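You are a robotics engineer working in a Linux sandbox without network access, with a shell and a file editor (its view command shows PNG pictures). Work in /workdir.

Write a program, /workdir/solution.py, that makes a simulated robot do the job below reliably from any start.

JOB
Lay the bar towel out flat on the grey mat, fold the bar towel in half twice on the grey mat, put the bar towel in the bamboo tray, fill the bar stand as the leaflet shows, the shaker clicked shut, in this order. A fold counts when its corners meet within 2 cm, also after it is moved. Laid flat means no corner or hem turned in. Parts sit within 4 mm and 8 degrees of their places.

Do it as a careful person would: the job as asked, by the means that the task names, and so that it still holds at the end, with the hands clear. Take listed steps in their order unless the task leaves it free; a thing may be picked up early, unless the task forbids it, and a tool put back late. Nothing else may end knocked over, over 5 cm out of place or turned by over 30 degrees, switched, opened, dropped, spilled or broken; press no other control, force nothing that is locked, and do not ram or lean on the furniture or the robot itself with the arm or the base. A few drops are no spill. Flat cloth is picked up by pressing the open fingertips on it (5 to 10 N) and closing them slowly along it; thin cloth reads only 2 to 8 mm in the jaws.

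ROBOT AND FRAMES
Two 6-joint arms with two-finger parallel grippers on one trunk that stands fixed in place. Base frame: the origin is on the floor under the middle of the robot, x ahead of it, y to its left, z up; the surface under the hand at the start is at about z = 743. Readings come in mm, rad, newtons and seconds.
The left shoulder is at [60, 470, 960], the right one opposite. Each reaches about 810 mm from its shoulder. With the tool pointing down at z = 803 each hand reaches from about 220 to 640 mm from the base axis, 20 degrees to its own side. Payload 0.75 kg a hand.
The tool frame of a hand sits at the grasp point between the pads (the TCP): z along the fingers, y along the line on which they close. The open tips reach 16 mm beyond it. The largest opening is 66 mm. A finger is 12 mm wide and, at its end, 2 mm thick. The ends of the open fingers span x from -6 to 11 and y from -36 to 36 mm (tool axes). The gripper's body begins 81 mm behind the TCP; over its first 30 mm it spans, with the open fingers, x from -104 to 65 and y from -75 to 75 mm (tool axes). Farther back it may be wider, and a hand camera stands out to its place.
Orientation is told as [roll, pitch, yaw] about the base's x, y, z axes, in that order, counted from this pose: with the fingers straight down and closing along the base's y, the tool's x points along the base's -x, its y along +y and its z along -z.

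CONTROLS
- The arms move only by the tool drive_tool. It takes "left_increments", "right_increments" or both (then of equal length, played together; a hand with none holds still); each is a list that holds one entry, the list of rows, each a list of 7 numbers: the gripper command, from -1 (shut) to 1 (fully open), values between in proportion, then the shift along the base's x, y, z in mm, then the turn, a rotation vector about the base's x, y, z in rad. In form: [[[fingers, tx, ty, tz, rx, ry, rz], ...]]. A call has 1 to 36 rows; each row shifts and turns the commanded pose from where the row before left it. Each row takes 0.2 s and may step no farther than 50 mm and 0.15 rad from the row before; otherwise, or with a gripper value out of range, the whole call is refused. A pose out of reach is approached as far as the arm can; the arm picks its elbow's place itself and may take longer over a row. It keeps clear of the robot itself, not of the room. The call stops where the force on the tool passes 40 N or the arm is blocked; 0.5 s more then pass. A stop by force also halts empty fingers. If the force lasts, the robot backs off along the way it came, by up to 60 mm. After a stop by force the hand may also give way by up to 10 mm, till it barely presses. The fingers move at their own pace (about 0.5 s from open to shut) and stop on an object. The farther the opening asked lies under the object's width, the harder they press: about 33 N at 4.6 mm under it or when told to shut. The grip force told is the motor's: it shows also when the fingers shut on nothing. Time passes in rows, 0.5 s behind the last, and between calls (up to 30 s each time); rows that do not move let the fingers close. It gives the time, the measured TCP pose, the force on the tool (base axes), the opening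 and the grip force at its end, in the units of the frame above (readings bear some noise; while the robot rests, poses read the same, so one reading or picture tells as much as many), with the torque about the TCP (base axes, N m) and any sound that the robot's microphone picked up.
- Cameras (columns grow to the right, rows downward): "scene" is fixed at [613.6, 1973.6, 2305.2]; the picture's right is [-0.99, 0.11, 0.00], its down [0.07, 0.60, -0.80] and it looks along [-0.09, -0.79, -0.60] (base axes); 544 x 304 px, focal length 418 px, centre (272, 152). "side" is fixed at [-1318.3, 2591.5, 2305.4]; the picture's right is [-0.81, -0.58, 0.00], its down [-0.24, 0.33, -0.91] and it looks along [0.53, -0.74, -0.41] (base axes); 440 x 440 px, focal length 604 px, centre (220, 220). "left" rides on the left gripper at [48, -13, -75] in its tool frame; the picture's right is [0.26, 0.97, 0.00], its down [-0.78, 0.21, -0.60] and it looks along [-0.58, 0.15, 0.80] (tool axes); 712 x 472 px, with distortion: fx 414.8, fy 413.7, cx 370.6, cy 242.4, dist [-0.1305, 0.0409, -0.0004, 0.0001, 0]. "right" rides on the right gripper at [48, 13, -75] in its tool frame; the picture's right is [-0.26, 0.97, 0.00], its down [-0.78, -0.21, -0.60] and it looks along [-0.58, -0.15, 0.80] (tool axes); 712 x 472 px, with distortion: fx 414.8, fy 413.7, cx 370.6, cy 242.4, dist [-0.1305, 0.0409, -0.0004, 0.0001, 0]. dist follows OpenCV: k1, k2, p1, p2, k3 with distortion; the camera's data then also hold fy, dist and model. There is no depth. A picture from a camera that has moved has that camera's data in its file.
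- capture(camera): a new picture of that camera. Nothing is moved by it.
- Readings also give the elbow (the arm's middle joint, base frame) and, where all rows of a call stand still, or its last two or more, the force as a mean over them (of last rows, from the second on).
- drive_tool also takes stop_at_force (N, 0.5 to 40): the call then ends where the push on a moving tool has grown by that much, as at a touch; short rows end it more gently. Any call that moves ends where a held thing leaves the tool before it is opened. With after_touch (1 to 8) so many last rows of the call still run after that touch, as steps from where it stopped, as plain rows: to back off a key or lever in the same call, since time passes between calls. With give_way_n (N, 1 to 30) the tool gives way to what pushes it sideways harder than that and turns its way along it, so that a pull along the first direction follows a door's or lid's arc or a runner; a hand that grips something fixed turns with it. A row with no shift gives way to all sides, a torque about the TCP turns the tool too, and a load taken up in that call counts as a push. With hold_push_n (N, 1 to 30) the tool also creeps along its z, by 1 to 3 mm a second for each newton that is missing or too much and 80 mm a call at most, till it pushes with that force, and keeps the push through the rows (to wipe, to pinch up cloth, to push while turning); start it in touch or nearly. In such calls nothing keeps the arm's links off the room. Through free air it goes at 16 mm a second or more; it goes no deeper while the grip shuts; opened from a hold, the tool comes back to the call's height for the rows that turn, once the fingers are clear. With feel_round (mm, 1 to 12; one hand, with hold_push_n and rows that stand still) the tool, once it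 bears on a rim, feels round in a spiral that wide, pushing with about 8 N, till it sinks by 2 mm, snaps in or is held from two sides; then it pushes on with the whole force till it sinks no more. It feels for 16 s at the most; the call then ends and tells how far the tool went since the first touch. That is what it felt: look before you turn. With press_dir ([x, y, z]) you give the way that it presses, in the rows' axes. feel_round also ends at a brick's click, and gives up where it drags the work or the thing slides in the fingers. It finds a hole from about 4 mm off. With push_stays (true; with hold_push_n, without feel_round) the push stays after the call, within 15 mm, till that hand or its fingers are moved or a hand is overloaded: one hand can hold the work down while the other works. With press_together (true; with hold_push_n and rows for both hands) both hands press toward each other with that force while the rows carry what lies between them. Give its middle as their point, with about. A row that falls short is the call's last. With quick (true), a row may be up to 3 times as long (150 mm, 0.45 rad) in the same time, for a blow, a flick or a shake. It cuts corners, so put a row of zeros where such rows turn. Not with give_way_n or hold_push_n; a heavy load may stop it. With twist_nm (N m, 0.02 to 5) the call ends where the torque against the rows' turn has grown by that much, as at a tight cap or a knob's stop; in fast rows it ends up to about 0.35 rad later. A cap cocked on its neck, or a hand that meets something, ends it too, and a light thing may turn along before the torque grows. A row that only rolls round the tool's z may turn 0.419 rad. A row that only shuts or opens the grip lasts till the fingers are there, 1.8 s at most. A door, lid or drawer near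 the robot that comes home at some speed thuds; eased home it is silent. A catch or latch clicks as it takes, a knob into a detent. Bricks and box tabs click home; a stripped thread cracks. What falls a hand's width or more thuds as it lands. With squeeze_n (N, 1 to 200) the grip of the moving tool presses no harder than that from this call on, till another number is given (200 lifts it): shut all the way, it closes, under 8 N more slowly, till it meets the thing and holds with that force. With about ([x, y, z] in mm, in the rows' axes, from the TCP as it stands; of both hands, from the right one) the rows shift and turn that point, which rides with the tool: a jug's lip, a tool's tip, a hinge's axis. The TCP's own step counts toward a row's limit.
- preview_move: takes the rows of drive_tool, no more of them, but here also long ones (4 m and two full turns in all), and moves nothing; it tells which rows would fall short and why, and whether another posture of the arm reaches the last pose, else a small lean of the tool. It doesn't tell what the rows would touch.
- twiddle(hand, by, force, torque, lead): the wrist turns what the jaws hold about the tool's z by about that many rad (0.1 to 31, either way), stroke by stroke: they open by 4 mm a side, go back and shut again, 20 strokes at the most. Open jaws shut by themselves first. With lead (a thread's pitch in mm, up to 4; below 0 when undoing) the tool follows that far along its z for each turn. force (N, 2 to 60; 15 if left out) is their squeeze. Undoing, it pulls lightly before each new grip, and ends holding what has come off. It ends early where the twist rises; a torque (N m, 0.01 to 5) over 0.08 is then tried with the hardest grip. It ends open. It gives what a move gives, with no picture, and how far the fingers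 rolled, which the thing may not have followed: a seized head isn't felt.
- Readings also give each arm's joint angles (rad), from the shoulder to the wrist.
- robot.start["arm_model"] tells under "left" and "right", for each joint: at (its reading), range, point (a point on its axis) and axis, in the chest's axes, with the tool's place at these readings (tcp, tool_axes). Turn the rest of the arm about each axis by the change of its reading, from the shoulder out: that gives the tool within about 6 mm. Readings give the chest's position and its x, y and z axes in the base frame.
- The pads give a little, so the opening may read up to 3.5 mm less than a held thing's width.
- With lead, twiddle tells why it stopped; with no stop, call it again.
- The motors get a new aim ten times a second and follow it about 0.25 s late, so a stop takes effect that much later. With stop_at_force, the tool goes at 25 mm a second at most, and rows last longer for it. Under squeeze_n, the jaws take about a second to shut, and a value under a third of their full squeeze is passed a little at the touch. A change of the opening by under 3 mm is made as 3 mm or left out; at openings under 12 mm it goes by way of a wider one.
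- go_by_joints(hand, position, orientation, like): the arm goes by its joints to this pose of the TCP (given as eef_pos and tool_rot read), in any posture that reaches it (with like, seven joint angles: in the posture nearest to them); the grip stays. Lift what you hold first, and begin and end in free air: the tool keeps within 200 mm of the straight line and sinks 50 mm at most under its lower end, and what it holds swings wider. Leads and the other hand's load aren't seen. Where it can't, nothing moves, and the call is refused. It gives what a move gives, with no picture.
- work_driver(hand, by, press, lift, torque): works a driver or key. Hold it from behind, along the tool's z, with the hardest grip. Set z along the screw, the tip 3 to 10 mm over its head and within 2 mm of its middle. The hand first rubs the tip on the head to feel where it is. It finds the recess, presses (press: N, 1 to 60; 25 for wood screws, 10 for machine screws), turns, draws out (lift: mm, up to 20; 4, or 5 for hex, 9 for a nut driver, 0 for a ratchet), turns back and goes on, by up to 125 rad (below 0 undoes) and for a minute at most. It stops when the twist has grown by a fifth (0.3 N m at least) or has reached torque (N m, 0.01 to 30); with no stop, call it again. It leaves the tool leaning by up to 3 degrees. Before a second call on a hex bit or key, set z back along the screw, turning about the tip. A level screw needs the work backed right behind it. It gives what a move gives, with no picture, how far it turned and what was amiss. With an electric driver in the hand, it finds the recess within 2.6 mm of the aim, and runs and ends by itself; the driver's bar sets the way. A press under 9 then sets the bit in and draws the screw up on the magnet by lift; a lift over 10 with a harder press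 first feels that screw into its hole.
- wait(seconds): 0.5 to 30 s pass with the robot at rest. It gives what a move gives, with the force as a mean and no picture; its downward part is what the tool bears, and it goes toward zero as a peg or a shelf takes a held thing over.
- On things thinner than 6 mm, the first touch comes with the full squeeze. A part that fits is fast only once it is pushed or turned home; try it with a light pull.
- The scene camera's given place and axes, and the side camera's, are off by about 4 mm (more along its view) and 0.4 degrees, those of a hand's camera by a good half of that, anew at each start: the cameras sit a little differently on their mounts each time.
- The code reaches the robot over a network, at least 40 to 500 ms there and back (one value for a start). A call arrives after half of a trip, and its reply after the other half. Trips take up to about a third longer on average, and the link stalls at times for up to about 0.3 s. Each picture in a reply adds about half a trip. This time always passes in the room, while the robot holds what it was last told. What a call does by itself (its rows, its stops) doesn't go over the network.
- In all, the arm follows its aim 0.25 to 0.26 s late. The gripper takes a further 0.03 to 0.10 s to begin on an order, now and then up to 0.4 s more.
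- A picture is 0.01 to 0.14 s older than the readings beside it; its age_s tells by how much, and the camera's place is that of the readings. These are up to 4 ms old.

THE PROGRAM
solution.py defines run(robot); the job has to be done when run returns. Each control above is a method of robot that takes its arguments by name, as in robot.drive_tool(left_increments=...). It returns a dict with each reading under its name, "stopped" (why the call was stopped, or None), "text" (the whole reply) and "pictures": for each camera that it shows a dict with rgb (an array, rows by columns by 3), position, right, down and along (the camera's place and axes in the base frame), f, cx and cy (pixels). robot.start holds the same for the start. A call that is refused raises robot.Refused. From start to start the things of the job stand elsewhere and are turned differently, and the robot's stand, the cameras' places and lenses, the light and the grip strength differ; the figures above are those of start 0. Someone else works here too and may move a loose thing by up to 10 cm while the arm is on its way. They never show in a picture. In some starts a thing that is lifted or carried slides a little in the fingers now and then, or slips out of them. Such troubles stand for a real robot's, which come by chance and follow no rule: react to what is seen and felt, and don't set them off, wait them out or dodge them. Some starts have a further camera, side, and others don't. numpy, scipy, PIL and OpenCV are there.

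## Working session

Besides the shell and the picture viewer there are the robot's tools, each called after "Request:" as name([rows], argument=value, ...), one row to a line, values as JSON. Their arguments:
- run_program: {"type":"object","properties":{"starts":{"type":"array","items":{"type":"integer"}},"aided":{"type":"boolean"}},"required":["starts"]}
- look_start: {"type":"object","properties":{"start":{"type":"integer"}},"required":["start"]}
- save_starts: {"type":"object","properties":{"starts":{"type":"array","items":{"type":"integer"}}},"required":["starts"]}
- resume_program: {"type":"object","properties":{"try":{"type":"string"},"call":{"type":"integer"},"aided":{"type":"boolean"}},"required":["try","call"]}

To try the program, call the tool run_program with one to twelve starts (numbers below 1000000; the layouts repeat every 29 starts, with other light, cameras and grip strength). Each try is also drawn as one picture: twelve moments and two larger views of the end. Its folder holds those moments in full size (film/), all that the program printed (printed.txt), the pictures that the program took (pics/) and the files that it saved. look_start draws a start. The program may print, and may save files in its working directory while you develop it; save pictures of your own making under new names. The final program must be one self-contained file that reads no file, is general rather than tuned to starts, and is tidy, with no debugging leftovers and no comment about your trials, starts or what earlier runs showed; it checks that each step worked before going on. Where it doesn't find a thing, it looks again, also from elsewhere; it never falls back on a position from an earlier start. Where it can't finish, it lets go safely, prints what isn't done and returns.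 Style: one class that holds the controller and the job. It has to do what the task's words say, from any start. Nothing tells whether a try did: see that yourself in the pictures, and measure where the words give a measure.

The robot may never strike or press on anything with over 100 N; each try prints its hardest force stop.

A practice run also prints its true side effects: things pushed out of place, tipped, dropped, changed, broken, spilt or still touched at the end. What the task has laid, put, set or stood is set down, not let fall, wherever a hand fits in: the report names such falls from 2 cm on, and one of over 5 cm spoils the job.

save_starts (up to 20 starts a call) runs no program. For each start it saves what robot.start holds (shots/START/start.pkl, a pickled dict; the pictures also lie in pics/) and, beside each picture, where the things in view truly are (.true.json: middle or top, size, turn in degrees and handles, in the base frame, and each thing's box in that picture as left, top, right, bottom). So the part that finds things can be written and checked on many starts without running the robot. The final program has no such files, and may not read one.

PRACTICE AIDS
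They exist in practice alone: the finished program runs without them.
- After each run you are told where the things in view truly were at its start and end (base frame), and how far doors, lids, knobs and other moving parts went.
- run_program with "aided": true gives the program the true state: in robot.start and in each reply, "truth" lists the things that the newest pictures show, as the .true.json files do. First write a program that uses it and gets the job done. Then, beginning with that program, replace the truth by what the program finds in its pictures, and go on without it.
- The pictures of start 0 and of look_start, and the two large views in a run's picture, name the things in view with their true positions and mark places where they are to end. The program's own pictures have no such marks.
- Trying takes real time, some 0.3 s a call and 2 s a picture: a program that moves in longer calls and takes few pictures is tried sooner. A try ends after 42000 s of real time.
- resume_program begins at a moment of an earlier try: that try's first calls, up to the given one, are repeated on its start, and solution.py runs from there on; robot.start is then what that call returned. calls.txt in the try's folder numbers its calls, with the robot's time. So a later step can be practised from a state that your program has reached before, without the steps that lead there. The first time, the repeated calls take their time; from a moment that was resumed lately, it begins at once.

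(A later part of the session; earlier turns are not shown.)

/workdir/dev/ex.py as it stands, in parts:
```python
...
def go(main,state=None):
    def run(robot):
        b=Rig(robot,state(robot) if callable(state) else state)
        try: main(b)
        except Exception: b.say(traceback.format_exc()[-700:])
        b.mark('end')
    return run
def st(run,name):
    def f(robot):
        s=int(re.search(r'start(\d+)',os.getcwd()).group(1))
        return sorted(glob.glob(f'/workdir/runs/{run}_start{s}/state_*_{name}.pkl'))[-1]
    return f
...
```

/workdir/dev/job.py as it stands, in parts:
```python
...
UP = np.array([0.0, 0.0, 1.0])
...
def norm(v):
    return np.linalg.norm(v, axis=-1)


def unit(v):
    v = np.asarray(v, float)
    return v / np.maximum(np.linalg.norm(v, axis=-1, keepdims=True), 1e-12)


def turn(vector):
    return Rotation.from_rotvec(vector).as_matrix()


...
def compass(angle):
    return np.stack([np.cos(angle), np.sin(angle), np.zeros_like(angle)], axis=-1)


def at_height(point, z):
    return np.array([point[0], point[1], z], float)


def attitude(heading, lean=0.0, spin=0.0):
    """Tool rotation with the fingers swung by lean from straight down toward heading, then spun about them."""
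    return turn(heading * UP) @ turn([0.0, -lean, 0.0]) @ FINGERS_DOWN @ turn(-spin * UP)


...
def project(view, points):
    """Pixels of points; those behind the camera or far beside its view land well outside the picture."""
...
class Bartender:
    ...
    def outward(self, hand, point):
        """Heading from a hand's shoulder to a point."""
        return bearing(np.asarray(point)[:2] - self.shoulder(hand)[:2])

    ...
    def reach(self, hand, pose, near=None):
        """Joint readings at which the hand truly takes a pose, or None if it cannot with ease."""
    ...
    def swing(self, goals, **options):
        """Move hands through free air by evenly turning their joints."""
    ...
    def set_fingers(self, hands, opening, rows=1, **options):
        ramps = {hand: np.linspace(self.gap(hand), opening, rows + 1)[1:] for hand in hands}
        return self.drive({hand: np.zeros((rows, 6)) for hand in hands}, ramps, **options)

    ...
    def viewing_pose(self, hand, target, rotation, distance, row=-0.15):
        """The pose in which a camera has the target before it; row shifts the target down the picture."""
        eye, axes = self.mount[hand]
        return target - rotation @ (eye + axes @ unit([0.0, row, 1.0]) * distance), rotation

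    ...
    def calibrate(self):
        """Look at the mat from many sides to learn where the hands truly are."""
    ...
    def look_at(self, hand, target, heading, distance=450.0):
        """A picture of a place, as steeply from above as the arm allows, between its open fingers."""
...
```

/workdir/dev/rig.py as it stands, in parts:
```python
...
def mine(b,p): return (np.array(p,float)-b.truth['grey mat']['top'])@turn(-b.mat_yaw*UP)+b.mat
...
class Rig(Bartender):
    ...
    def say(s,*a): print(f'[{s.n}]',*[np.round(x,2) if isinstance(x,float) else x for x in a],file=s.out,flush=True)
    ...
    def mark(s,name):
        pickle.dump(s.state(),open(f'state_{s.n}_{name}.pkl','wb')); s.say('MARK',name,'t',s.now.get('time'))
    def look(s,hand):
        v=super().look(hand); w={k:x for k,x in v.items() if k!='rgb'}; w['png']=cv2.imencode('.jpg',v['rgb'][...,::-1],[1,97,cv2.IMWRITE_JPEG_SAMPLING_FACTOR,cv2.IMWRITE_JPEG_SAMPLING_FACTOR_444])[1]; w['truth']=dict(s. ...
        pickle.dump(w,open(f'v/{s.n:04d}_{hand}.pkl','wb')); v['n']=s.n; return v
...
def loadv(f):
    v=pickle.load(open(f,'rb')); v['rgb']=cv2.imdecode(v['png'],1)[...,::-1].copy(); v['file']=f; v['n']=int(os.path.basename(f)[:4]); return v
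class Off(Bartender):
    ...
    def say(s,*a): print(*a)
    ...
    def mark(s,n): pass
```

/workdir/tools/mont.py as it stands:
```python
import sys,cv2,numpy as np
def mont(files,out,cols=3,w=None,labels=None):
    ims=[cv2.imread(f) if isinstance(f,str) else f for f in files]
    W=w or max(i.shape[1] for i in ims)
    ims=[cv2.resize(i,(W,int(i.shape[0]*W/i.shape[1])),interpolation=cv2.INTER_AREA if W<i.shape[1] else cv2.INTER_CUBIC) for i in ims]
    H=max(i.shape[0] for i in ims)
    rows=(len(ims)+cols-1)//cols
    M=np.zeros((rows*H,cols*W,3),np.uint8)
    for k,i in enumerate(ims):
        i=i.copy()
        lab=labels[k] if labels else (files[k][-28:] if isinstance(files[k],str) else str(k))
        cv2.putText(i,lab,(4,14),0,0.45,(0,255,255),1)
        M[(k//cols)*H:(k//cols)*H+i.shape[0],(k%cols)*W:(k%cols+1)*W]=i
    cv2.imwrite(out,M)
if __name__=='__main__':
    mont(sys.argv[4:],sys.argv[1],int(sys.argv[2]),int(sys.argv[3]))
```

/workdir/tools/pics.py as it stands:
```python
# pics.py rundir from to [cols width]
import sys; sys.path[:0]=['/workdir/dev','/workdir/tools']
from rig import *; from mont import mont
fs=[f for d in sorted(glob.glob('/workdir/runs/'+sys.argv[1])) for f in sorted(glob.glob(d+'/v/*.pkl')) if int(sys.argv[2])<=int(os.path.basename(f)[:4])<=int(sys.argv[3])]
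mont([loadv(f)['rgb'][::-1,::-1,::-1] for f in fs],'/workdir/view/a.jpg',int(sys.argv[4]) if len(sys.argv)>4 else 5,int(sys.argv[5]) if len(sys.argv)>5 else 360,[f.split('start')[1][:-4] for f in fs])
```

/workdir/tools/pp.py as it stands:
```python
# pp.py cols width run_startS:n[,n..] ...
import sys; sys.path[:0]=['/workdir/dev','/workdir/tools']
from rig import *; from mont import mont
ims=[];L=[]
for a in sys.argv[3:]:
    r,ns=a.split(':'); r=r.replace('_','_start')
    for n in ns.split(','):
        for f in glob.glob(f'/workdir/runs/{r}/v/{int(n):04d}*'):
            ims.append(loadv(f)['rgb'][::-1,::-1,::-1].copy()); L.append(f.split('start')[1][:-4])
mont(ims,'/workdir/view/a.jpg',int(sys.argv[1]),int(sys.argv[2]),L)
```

View /workdir/view/a.jpg

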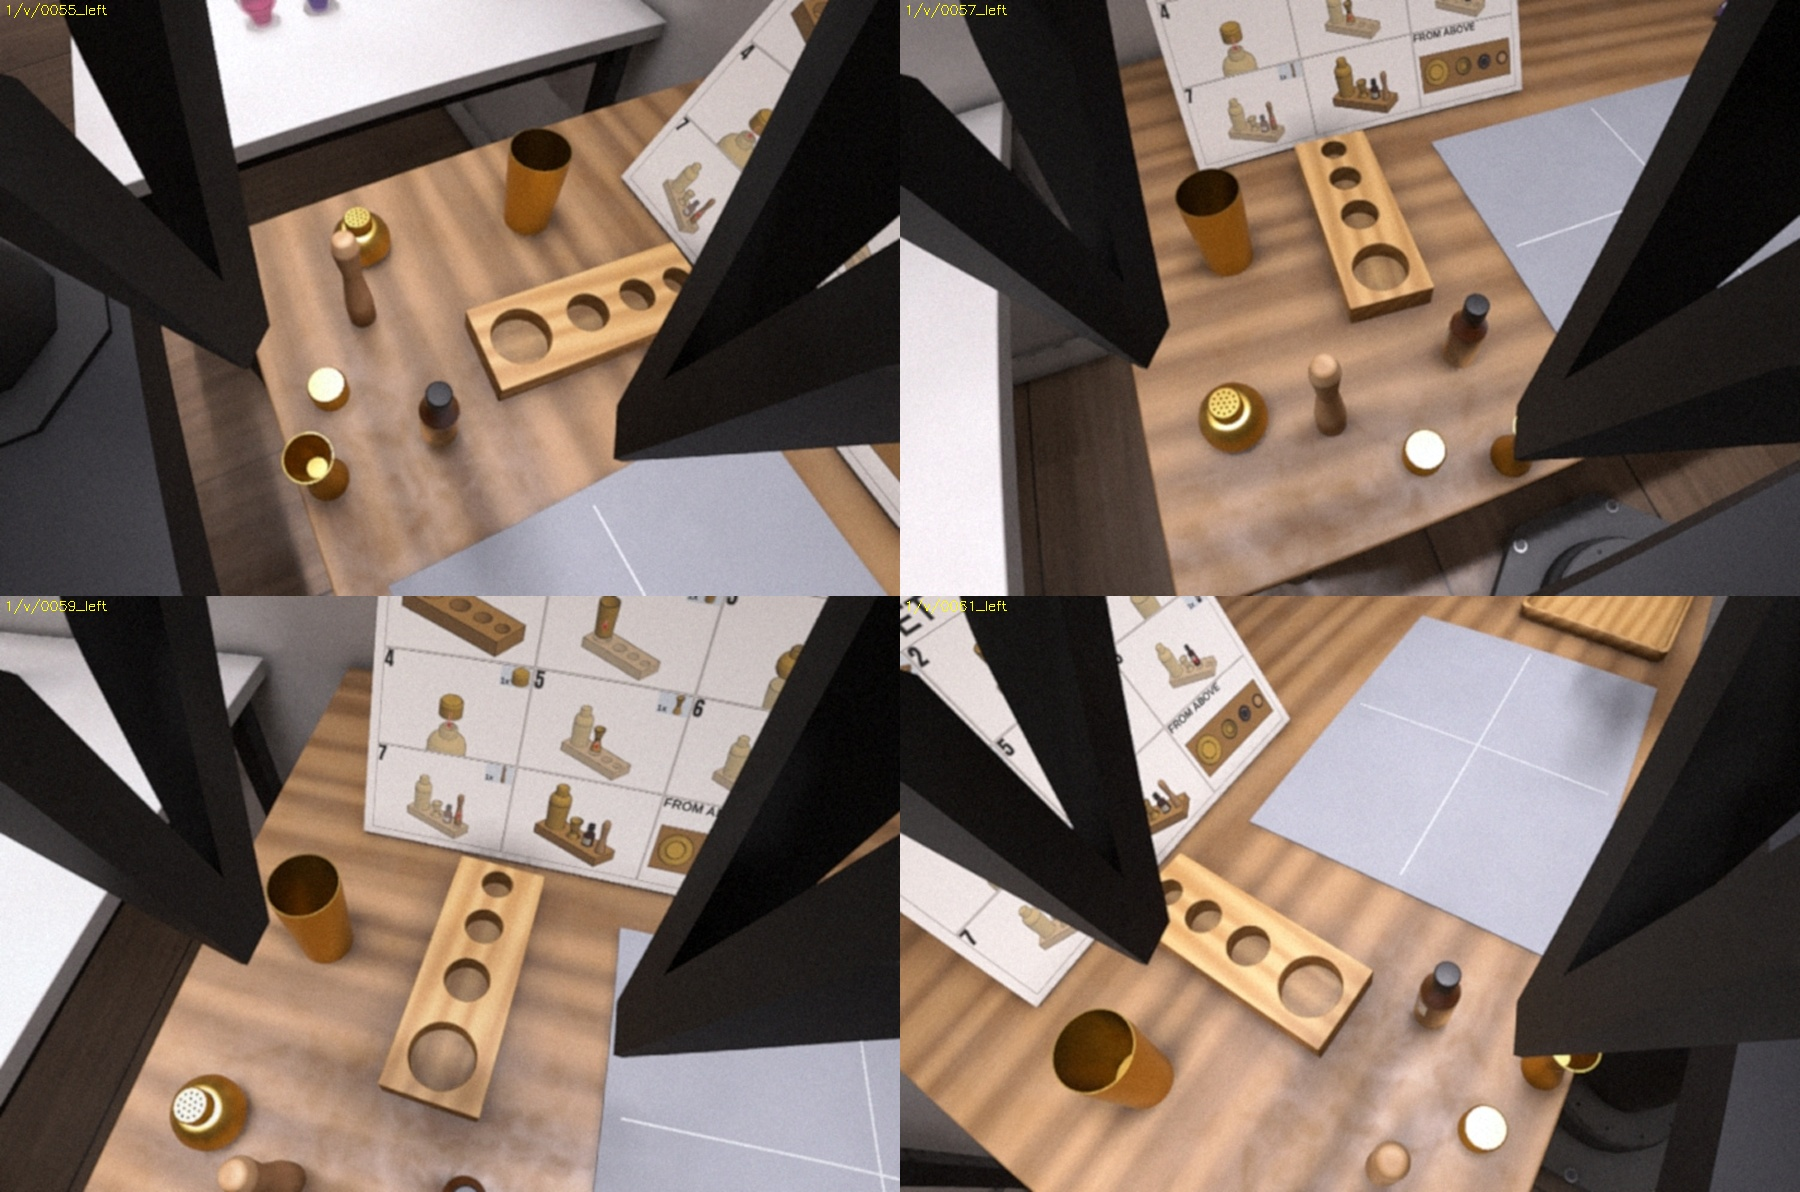

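```bash
cd /workdir && cat > solution.py <<'E'
import sys; sys.path.insert(0,'/workdir/dev')
from ex import *
def main(b):
    b.calibrate(); b.mark('cal')
    for x,y,hd in ((380,330,0.9),(380,400,-0.6),(540,350,0.0),(450,300,-1.3)): b.look_at('left',np.array([x,y,770.]),hd,440)
    for n,t in list(b.truth.items()):
        if n.split()[-1] in('tin','jigger','bottle','muddler','dome','cap','stand'):
            c=mine(b,t['centre']); b.say(n,t)
            for hd in (-0.5,0.5): b.look_at('left',c,b.outward('left',c)+hd,290)
    c=mine(b,b.truth['leaflet']['centre'])
    for dy,dz in ((-100,-70),(0,-70),(100,-70),(-70,20),(70,20)):
        b.swing({'left':b.viewing_pose('left',c+[-50,dy,dz],attitude(0,0.45),230)}); b.look('left')
    b.swing({'left':(np.array([330,470,1150.]),attitude(0,0.3))})
    for x in (300,380,460):
        for hd in (1.3,1.7):
            b.swing({'right':(np.array([x,130,850.]),attitude(hd,1.15))}); b.look('right')
    b.swing({'left':(np.array([400,420,940.]),attitude(0,0))})
    b.swing({'right':(np.array([400,0,1000.]),attitude(1.57,1.2))}); b.look('right')
    b.swing({'left':(np.array([400,420,940.]),attitude(-1.57,0))}); b.look('right')
    b.set_fingers(['left'],25,3); b.look('right')
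run=go(main)
E
```

```text
(no output)
```

Request:
run_program(starts=[9,19], aided=true)

```text
start 9: the program ran to its end; ended at 136 s after 89 calls; force stops 0; side effects: none; picture: runs/030_start9/film.png
truly, at the start (base frame, mm): bar towel middle [655.0, -443.0, 762.0], its own corners [[687.0, -516.0, 741.0], [755.0, -463.0, 749.0], [722.0, -380.0, 741.0], [576.0, -517.0, 741.0]], 20% lying open; grey mat top [456.0, -30.0, 743.0], turned -90.0 degrees; towel tray top [390.0, -433.0, 746.0], turned -93.0 degrees; bamboo bar stand middle [623.0, 327.0, 755.0], turned -71.0 degrees; gold shaker tin middle [477.0, 483.0, 790.0], turned 171.0 degrees; gold jigger middle [407.0, 300.0, 777.0], turned -139.0 degrees; small bitters bottle middle [298.0, 330.0, 785.0], turned -141.0 degrees; wooden muddler middle [306.0, 410.0, 802.0], turned -61.0 degrees; gold strainer dome middle [427.0, 388.0, 764.0], turned 90.0 degrees; gold shaker cap middle [484.0, 257.0, 751.0], turned 93.0 degrees; bamboo tray middle [390.0, -433.0, 751.0], turned -93.0 degrees
truly, at the end (base frame, mm): bar towel middle [655.0, -443.0, 762.0], its own corners [[687.0, -516.0, 741.0], [755.0, -463.0, 749.0], [722.0, -380.0, 741.0], [576.0, -517.0, 741.0]], 20% lying open; grey mat top [456.0, -30.0, 743.0], turned -90.0 degrees; towel tray top [390.0, -433.0, 746.0], turned -93.0 degrees; bamboo bar stand middle [623.0, 327.0, 755.0], turned -71.0 degrees; gold shaker tin middle [477.0, 483.0, 790.0], turned 171.0 degrees; gold jigger middle [407.0, 300.0, 777.0], turned -139.0 degrees; small bitters bottle middle [298.0, 330.0, 785.0], turned -141.0 degrees; wooden muddler middle [306.0, 410.0, 802.0], turned -61.0 degrees; gold strainer dome middle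 [427.0, 388.0, 764.0], turned 90.0 degrees; gold shaker cap middle [484.0, 257.0, 751.0], turned 93.0 degrees; bamboo tray middle [390.0, -433.0, 751.0], turned -93.0 degrees; leaflet middle [830.0, 338.0, 873.0], turned -90.0 degrees

start 19: the program ran to its end; ended at 112 s after 89 calls; force stops 0; side effects: none; picture: runs/030_start19/film.png
truly, at the start (base frame, mm): bar towel middle [646.0, -349.0, 764.0], its own corners [[657.0, -407.0, 744.0], [748.0, -371.0, 746.0], [688.0, -294.0, 768.0], [567.0, -416.0, 741.0]], 17% lying open; grey mat top [456.0, -30.0, 743.0], turned -90.0 degrees; towel tray top [398.0, -415.0, 746.0], turned -88.0 degrees; bamboo bar stand middle [569.0, 314.0, 755.0], turned 117.0 degrees; gold shaker tin middle [406.0, 412.0, 790.0], turned 36.0 degrees; gold jigger middle [331.0, 254.0, 777.0], turned 169.0 degrees; small bitters bottle middle [531.0, 510.0, 785.0], turned -176.0 degrees; wooden muddler middle [314.0, 373.0, 802.0], turned -67.0 degrees; gold strainer dome middle [424.0, 258.0, 764.0], turned -106.0 degrees; gold shaker cap middle [333.0, 317.0, 751.0], turned -151.0 degrees; bamboo tray middle [398.0, -415.0, 751.0], turned -88.0 degrees
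truly, at the end (base frame, mm): bar towel middle [646.0, -349.0, 764.0], its own corners [[657.0, -407.0, 744.0], [748.0, -371.0, 746.0], [688.0, -294.0, 768.0], [567.0, -416.0, 741.0]], 17% lying open; grey mat top [456.0, -30.0, 743.0], turned -90.0 degrees; towel tray top [398.0, -415.0, 746.0], turned -88.0 degrees; bamboo bar stand middle [569.0, 314.0, 755.0], turned 117.0 degrees; gold shaker tin middle [406.0, 412.0, 790.0], turned 36.0 degrees; gold jigger middle [331.0, 254.0, 777.0], turned 169.0 degrees; small bitters bottle middle [531.0, 510.0, 785.0], turned -176.0 degrees; wooden muddler middle [314.0, 373.0, 802.0], turned -67.0 degrees; gold strainer dome middle [424.0, 258.0, 764.0], turned -106.0 degrees; gold shaker cap middle [333.0, 317.0, 751.0], turned -151.0 degrees; bamboo tray middle [398.0, -415.0, 751.0], turned -88.0 degrees
```

```bash
cd /workdir && cut -c1-260 runs/030_start9/out.txt; python3 tools/pics.py '030_start9' 100 120 3 600
```

```text
[53] MARK cal t 72.5
[61] bamboo bar stand {'name': 'bamboo bar stand', 'centre': [623.0, 327.0, 755.0], 'size': [220.0, 80.0, 30.0], 'yaw': -71.0, 'tilt': 0, 'foot_top_z': [740.0, 770.0]}
[65] gold shaker tin {'name': 'gold shaker tin', 'centre': [477.0, 483.0, 790.0], 'size': [58.0, 58.0, 100.0], 'yaw': 171.0, 'tilt': 0, 'foot_top_z': [740.0, 840.0]}
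[69] gold jigger {'name': 'gold jigger', 'centre': [407.0, 300.0, 777.0], 'size': [36.0, 34.0, 74.0], 'yaw': -139.0, 'tilt': 0, 'foot_top_z': [740.0, 814.0]}
[73] small bitters bottle {'name': 'small bitters bottle', 'centre': [298.0, 330.0, 785.0], 'size': [31.0, 31.0, 90.0], 'yaw': -141.0, 'tilt': 0, 'foot_top_z': [740.0, 830.0]}
[77] wooden muddler {'name': 'wooden muddler', 'centre': [306.0, 410.0, 802.0], 'size': [26.0, 26.0, 125.0], 'yaw': -61.0, 'tilt': 0, 'foot_top_z': [740.0, 865.0]}
[81] gold strainer dome {'name': 'gold strainer dome', 'centre': [427.0, 388.0, 764.0], 'size': [58.0, 58.0, 49.0], 'yaw': 90.0, 'tilt': 0, 'foot_top_z': [740.0, 789.0]}
[85] gold shaker cap {'name': 'gold shaker cap', 'centre': [484.0, 257.0, 751.0], 'size': [34.0, 34.0, 23.0], 'yaw': 93.0, 'tilt': 0, 'foot_top_z': [740.0, 763.0]}
[89] Traceback (most recent call last):
  File "/workdir/dev/ex.py", line 5, in run
    try: main(b)
         ~~~~^^^
  File "solution.py", line 12, in main
    b.swing({'left':b.viewing_pose('left',c+[-50,dy,dz],attitude(0,0.45),230)}); b.look('left')
    ~~~~~~~^^^^^^^^^^^^^^^^^^^^^^^^^^^^^^^^^^^^^^^^^^^^^^^^^^^^^^^^^^^^^^^^^^^^
  File "/workdir/dev/job.py", line 401, in swing
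    raise Trouble(f"the {hand} hand cannot reach {np.round(pose[0])}")
job.Trouble: the left hand cannot reach [686. 223. 892.]

[89] MARK end t 135.6Traceback (most recent call last):
  File "/workdir/tools/pics.py", line 5, in <module>
    mont([loadv(f)['rgb'][::-1,::-1,::-1] for f in fs],'/workdir/view/a.jpg',int(sys.argv[4]) if len(sys.argv)>4 else 5,int(sys.argv[5]) if len(sys.argv)>5 else 360,[f.split('start')[1][:-4] for f in fs])
    ~~~~^^^^^^^^^^^^^^^^^^^^^^^^^^^^^^^^^^^^^^^^^^^^^^^^^^^^^^^^^^^^^^^^^^^^^^^^^^^^^^^^^^^^^^^^^^^^^^^^^^^^^^^^^^^^^^^^^^^^^^^^^^^^^^^^^^^^^^^^^^^^^^^^^^^^^^^^^^^^^^^^^^^^^^^^^^^^^^^^^^^^^^^^^^^^^^^^^^^^
  File "/workdir/tools/mont.py", line 6, in mont
    H=max(i.shape[0] for i in ims)
ValueError: max() iterable argument is empty
```

View /workdir/view/a.jpg

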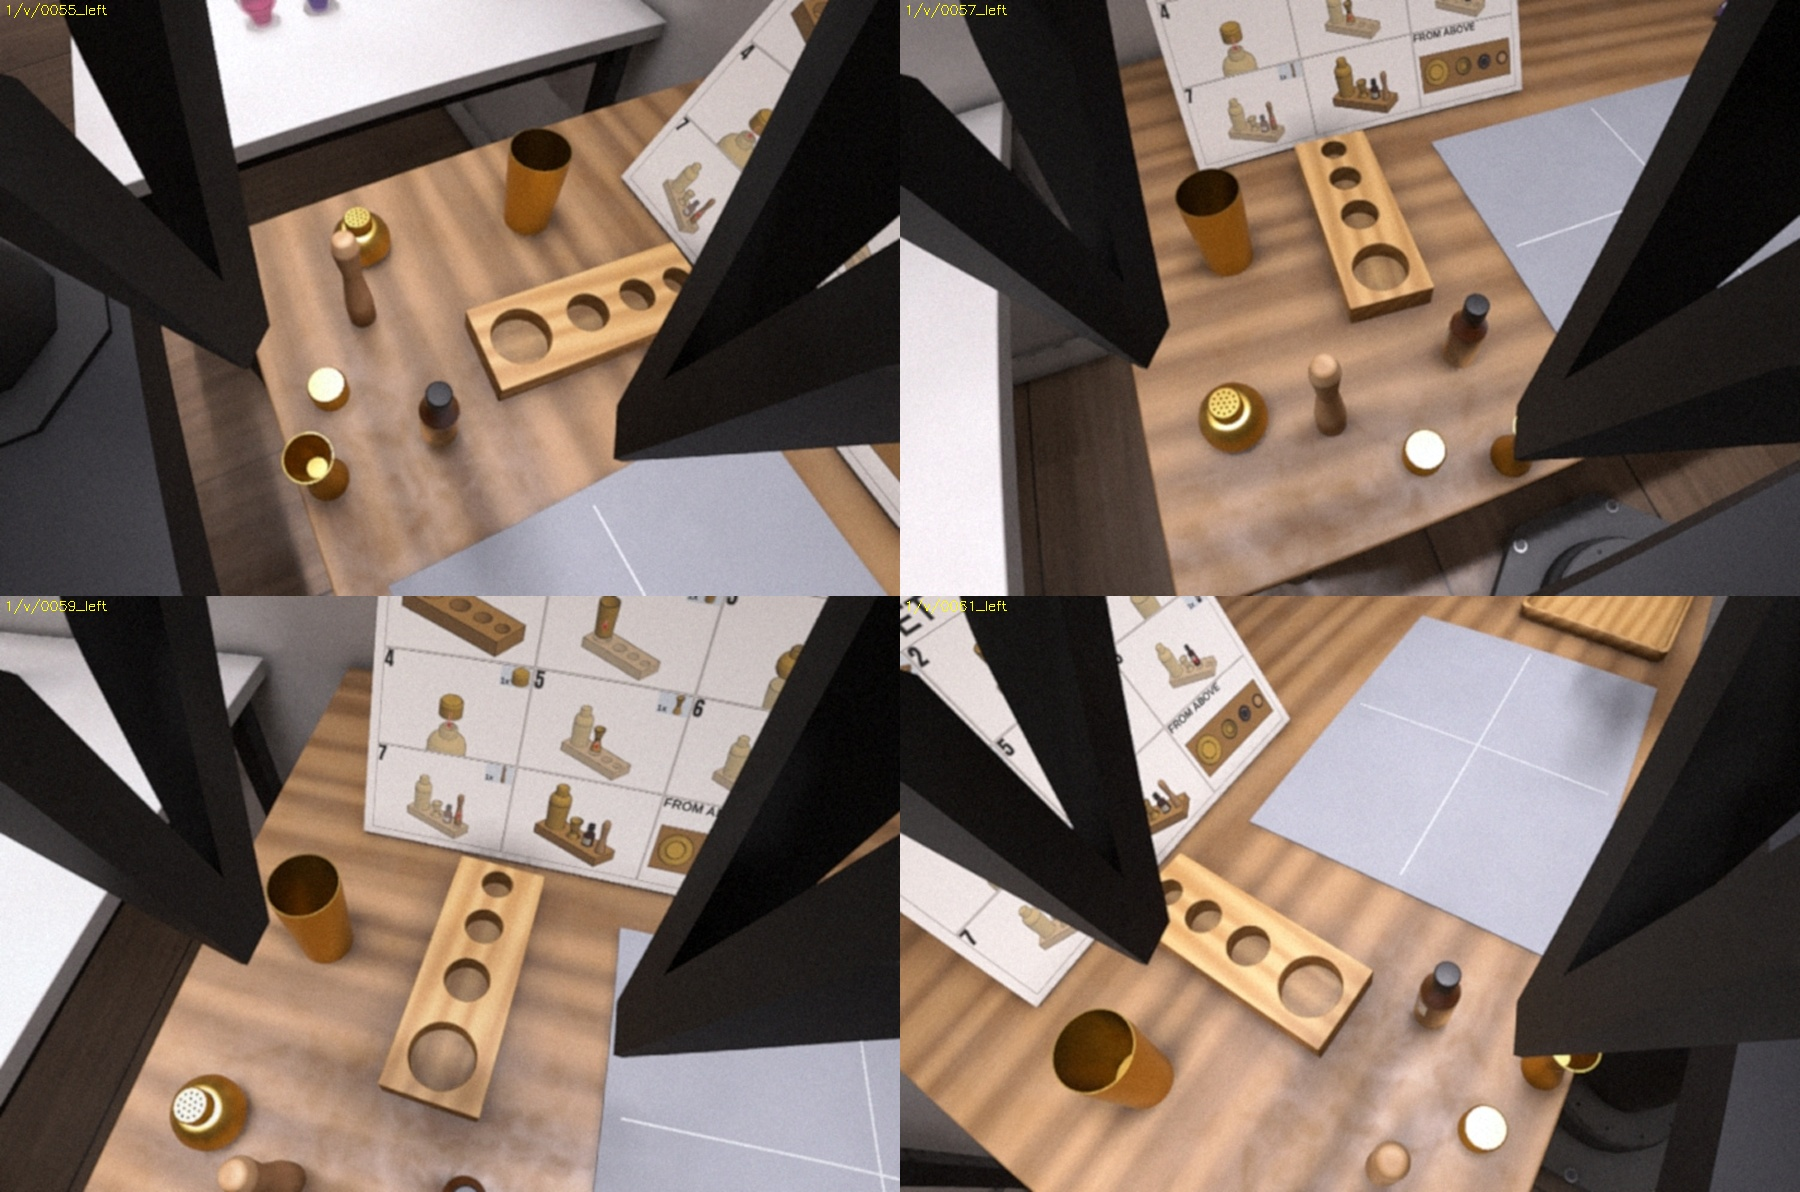

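```bash
cd /workdir && sed -i '1a import os\nif os.path.exists("/workdir/view/a.jpg"): os.remove("/workdir/view/a.jpg")' tools/mont.py && head -4 tools/mont.py && cat > solution.py <<'E'
import sys; sys.path.insert(0,'/workdir/dev')
from ex import *
def main(b):
    def to(h,p,hd,lean):
        while b.reach(h,(p,attitude(hd,lean))) is None: p=p+[-5,0,0] if h=='left' else p+[0,-5,0]
        b.swing({h:(p,attitude(hd,lean))})
    c=mine(b,b.truth['leaflet']['centre'])
    for dy,dz in ((-60,-70),(60,-70),(0,20)):
        to('left',b.viewing_pose('left',c+[-50,dy,dz],attitude(0,0.5),240)[0],0,0.5); b.look('left')
    to('left',np.array([400,470,1100.]),0,0.3)
    for x in (300,380,460):
        to('right',np.array([x,130,835.]),1.45,1.15); b.look('right')
    to('left',np.array([400,420,940.]),0,0)
    to('right',np.array([400,0,1000.]),1.5,1.0); b.look('right')
    to('left',np.array([400,420,940.]),-1.57,0); b.look('right')
    b.set_fingers(['left'],25,3); b.look('right')
run=go(main,st('030','end'))
E
```

```text
import sys,cv2,numpy as np
import os
if os.path.exists("/workdir/view/a.jpg"): os.remove("/workdir/view/a.jpg")
def mont(files,out,cols=3,w=None,labels=None):
```

Request:
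resume_program(try="030_start9", call=89, aided=true)

```text
start 9: the program ran to its end; ended at 167 s after 20 calls; force stops 0; side effects: none; picture: runs/031_start9/film.png
truly, at the start (base frame, mm): bar towel middle [655.0, -443.0, 762.0], its own corners [[687.0, -516.0, 741.0], [755.0, -463.0, 749.0], [722.0, -380.0, 741.0], [576.0, -517.0, 741.0]], 20% lying open; grey mat top [456.0, -30.0, 743.0], turned -90.0 degrees; towel tray top [390.0, -433.0, 746.0], turned -93.0 degrees; bamboo bar stand middle [623.0, 327.0, 755.0], turned -71.0 degrees; gold shaker tin middle [477.0, 483.0, 790.0], turned 171.0 degrees; gold jigger middle [407.0, 300.0, 777.0], turned -139.0 degrees; small bitters bottle middle [298.0, 330.0, 785.0], turned -141.0 degrees; wooden muddler middle [306.0, 410.0, 802.0], turned -61.0 degrees; gold strainer dome middle [427.0, 388.0, 764.0], turned 90.0 degrees; gold shaker cap middle [484.0, 257.0, 751.0], turned 93.0 degrees; bamboo tray middle [390.0, -433.0, 751.0], turned -93.0 degrees
truly, at the end (base frame, mm): bar towel middle [655.0, -443.0, 762.0], its own corners [[687.0, -516.0, 741.0], [755.0, -463.0, 749.0], [722.0, -380.0, 741.0], [576.0, -517.0, 741.0]], 20% lying open; grey mat top [456.0, -30.0, 743.0], turned -90.0 degrees; towel tray top [390.0, -433.0, 746.0], turned -93.0 degrees; bamboo bar stand middle [623.0, 327.0, 755.0], turned -71.0 degrees; gold shaker tin middle [477.0, 483.0, 790.0], turned 171.0 degrees; gold jigger middle [407.0, 300.0, 777.0], turned -139.0 degrees; small bitters bottle middle [298.0, 330.0, 785.0], turned -141.0 degrees; wooden muddler middle [306.0, 410.0, 802.0], turned -61.0 degrees; gold strainer dome middle [427.0, 388.0, 764.0], turned 90.0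 degrees; gold shaker cap middle [484.0, 257.0, 751.0], turned 93.0 degrees
```

```bash
cd /workdir && tail -3 runs/031_start9/out.txt; cat > /tmp/t.py <<'E'
import sys; sys.path[:0]=['/workdir/dev','/workdir/tools']
from rig import *; from mont import mont
b=Off('runs/031_start9'); vs=[loadv(f) for f in sorted(glob.glob('runs/031_start9/v/*'))]
ims=[];L=[]
for v in (vs[3],vs[5]):
  for n,t in b.truth.items():
    if n.split()[-1] in('tin','jigger','bottle','muddler','dome','cap'):
        c=at_height(mine(b,t['centre']),740); side=unit(np.cross(c-v['eye'],UP))
        z,u=np.mgrid[135:-10:-.25,-36:36:.25]
        im=cv2.remap(v['rgb'],project(v,c+u[...,None]*side+z[...,None]*UP).astype(np.float32),None,cv2.INTER_CUBIC)[...,::-1].copy()
        im=(255*(im/255.)**0.7).astype(np.uint8)
        for zz in range(0,131,10):
            for uu in range(-30,31,10): cv2.circle(im,((uu+36)*4,(135-zz)*4),1,(0,255,0) if zz%50 else (255,0,0),-1)
        ims.append(im); L.append(n+' %.0f'%np.degrees(np.arctan2(v['eye'][2]-790,norm((v['eye']-c)[:2]))))
mont(ims,'view/a.jpg',6,288,L)
E
python3 /tmp/t.py
```

```text
[109] MARK end t 166.8
```

View /workdir/view/a.jpg

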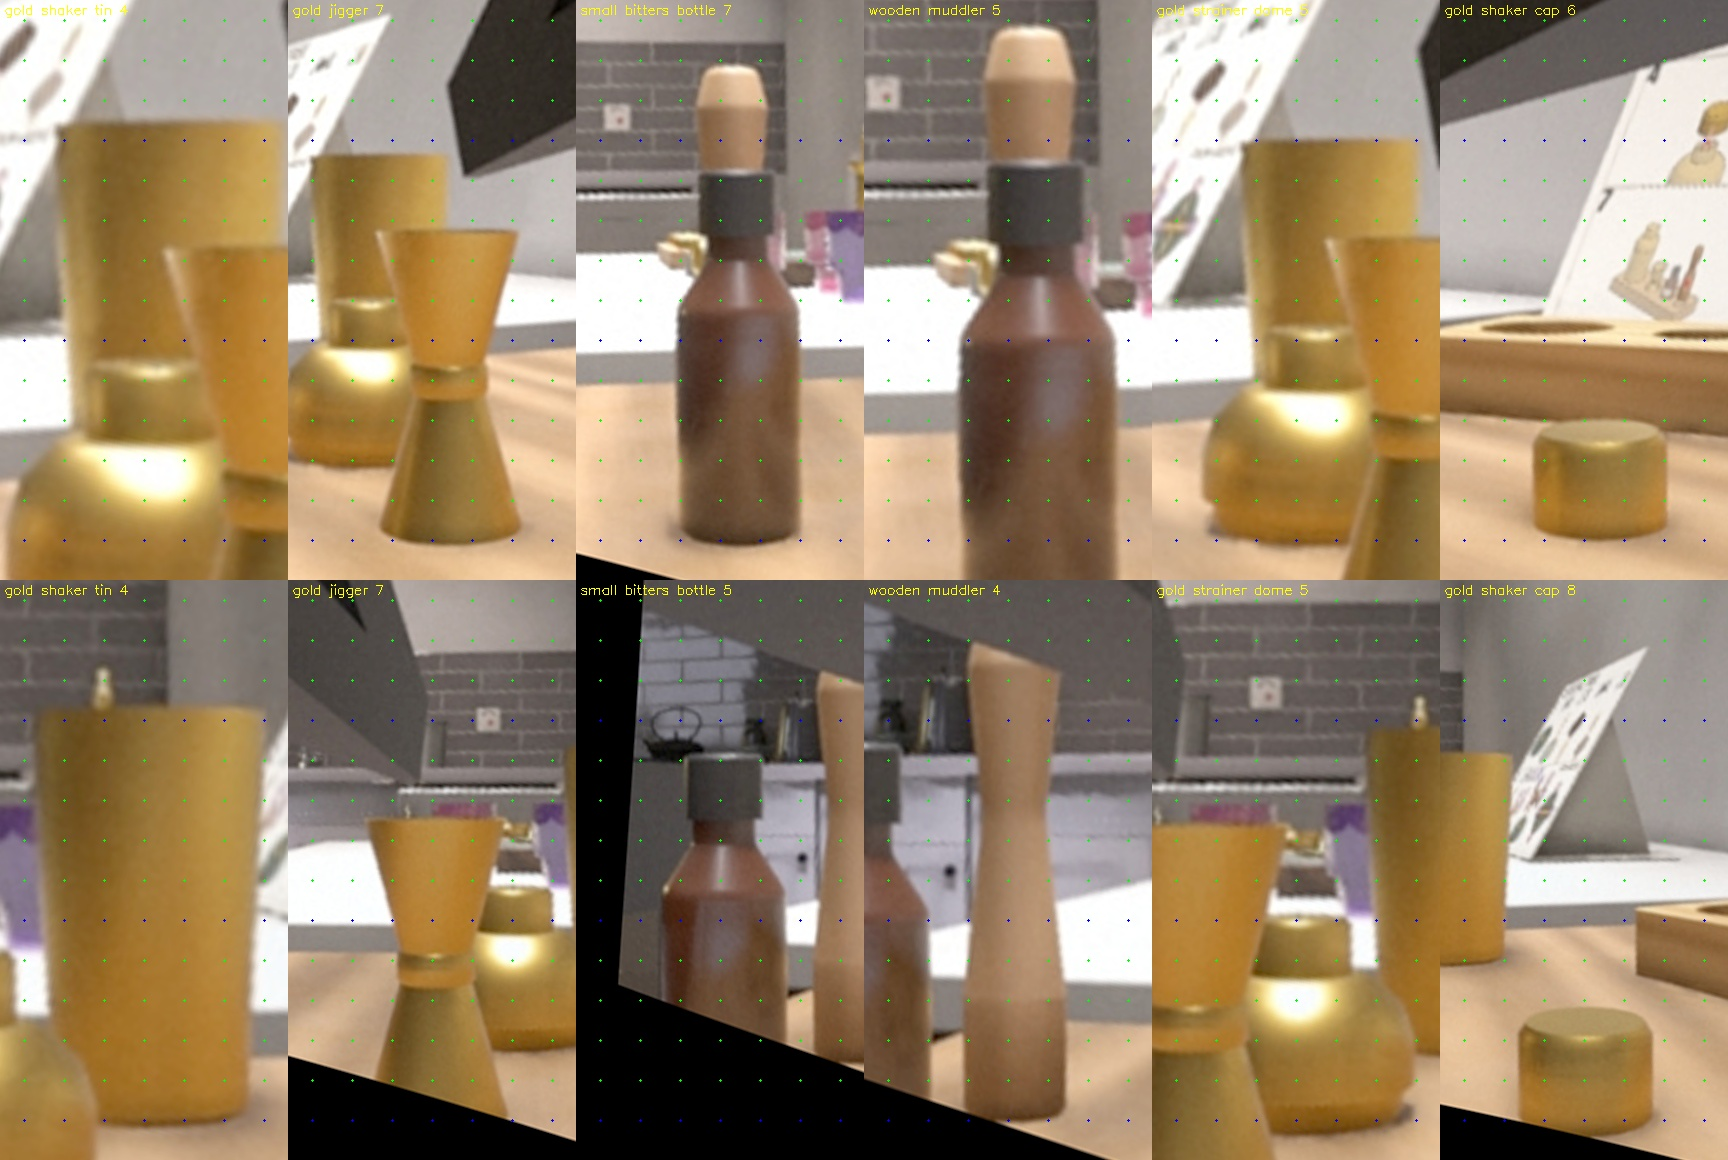

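```bash
cd /workdir
python3 tools/pp.py 3 640 031_9:91,93,95,105,107,109
```

```text
(no output)
```

View /workdir/view/a.jpg

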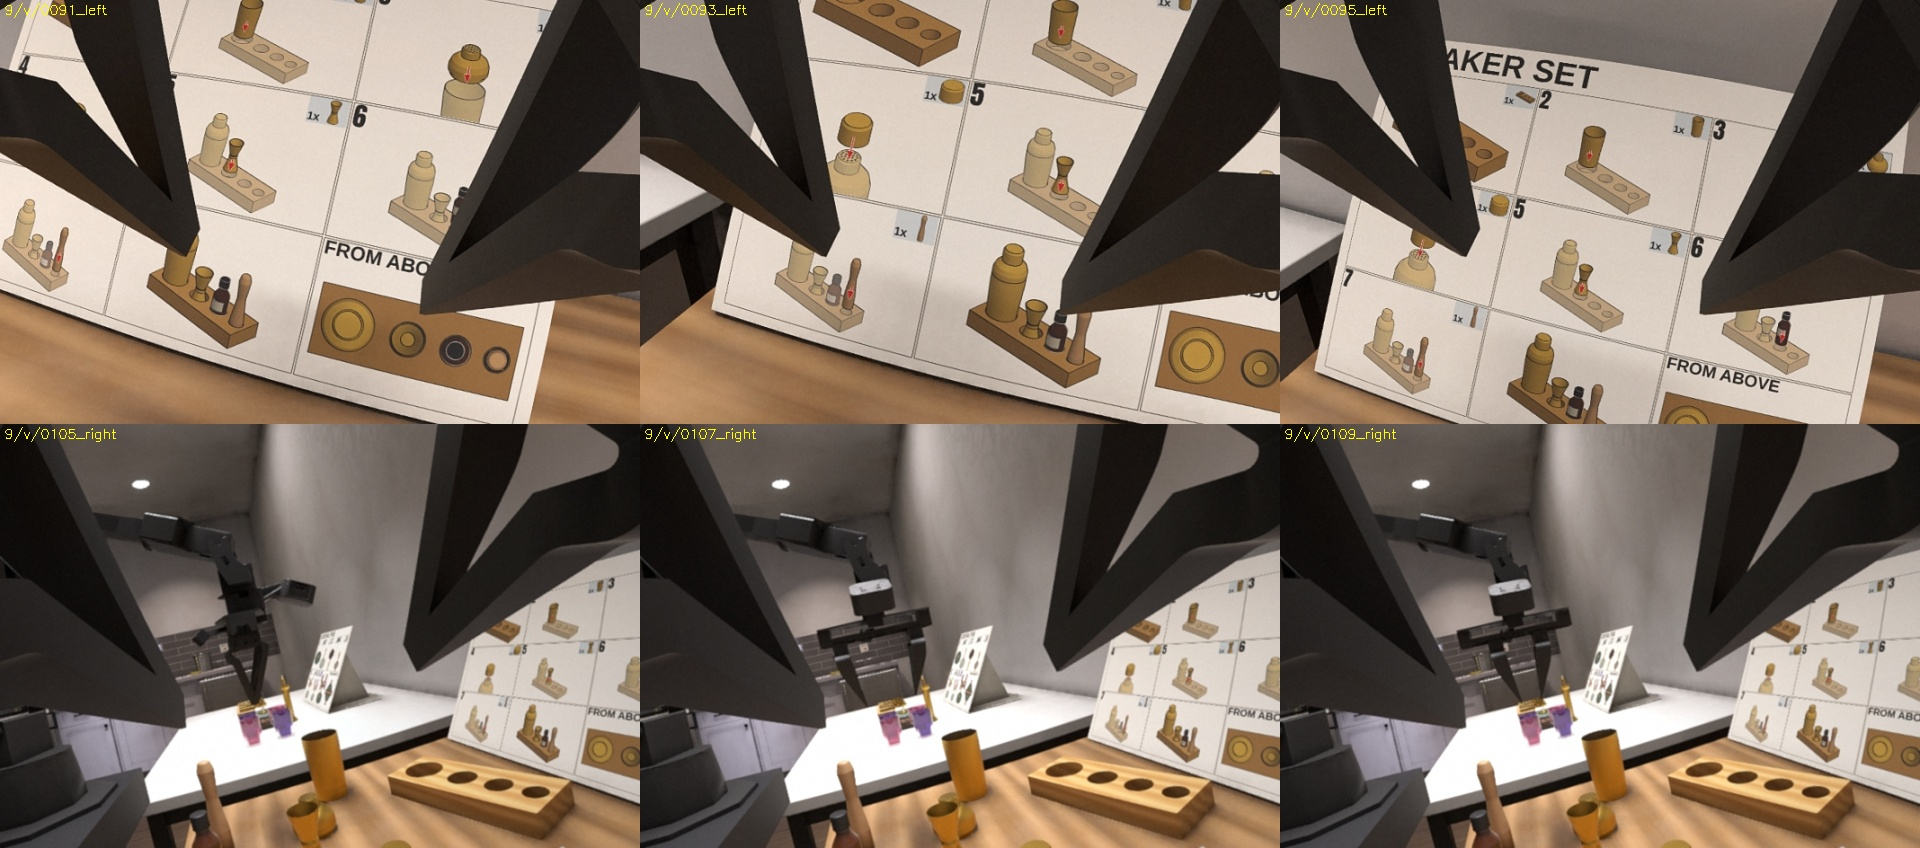

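```bash
cd /workdir && cat > /tmp/t.py <<'E'
import sys; sys.path[:0]=['/workdir/dev','/workdir/tools']
from rig import *; from mont import mont
ims=[];L=[]
def grid(v,c,U,V,ur,vr,k,g=0.5,st=20):
    z,u=np.mgrid[vr[1]:vr[0]:-1/k,ur[0]:ur[1]:1/k]
    im=cv2.remap(v['rgb'],project(v,c+u[...,None]*U+z[...,None]*V).astype(np.float32),None,cv2.INTER_CUBIC)[...,::-1].copy()
    im=(255*(im/255.)**g).astype(np.uint8)
    for zz in range(-400,400,st):
        for uu in range(-400,400,st): cv2.circle(im,(int((uu-ur[0])*k),int((vr[1]-zz)*k)),1,(0,255,0) if zz%100 and uu%100 else (0,0,255),-1)
    ims.append(im); L.append('')
for n in (105,107): grid(loadv(f'runs/031_start9/v/0{n}_right.pkl'),np.array([400,420,940.]),np.array([1,0,0.]),UP,(-120,120),(-30,250),2)
b=Off('runs/030_start9'); t=b.truth['bamboo bar stand']; c=at_height(mine(b,t['centre']),770); a=np.radians(t['yaw'])+b.mat_yaw
v=loadv('runs/030_start9/v/0063_left.pkl'); grid(v,c,compass(a),compass(a+np.pi/2),(-120,120),(-60,60),4,1,10); print((v['eye']-c)@turn(a*UP))
cv2.imwrite('view/a.jpg',np.hstack([cv2.copyMakeBorder(i,0,560-len(i),0,0,0) for i in ims]))
print(b.truth['leaflet'])
E
python3 /tmp/t.py
```

```text
[-80.3 -80.6 254.3]
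{'name': 'leaflet', 'centre': [830.0, 338.0, 873.0], 'size': [420.0, 193.0, 265.0], 'yaw': -90.0, 'tilt': 0, 'foot_top_z': [740.0, 1005.0]}
```

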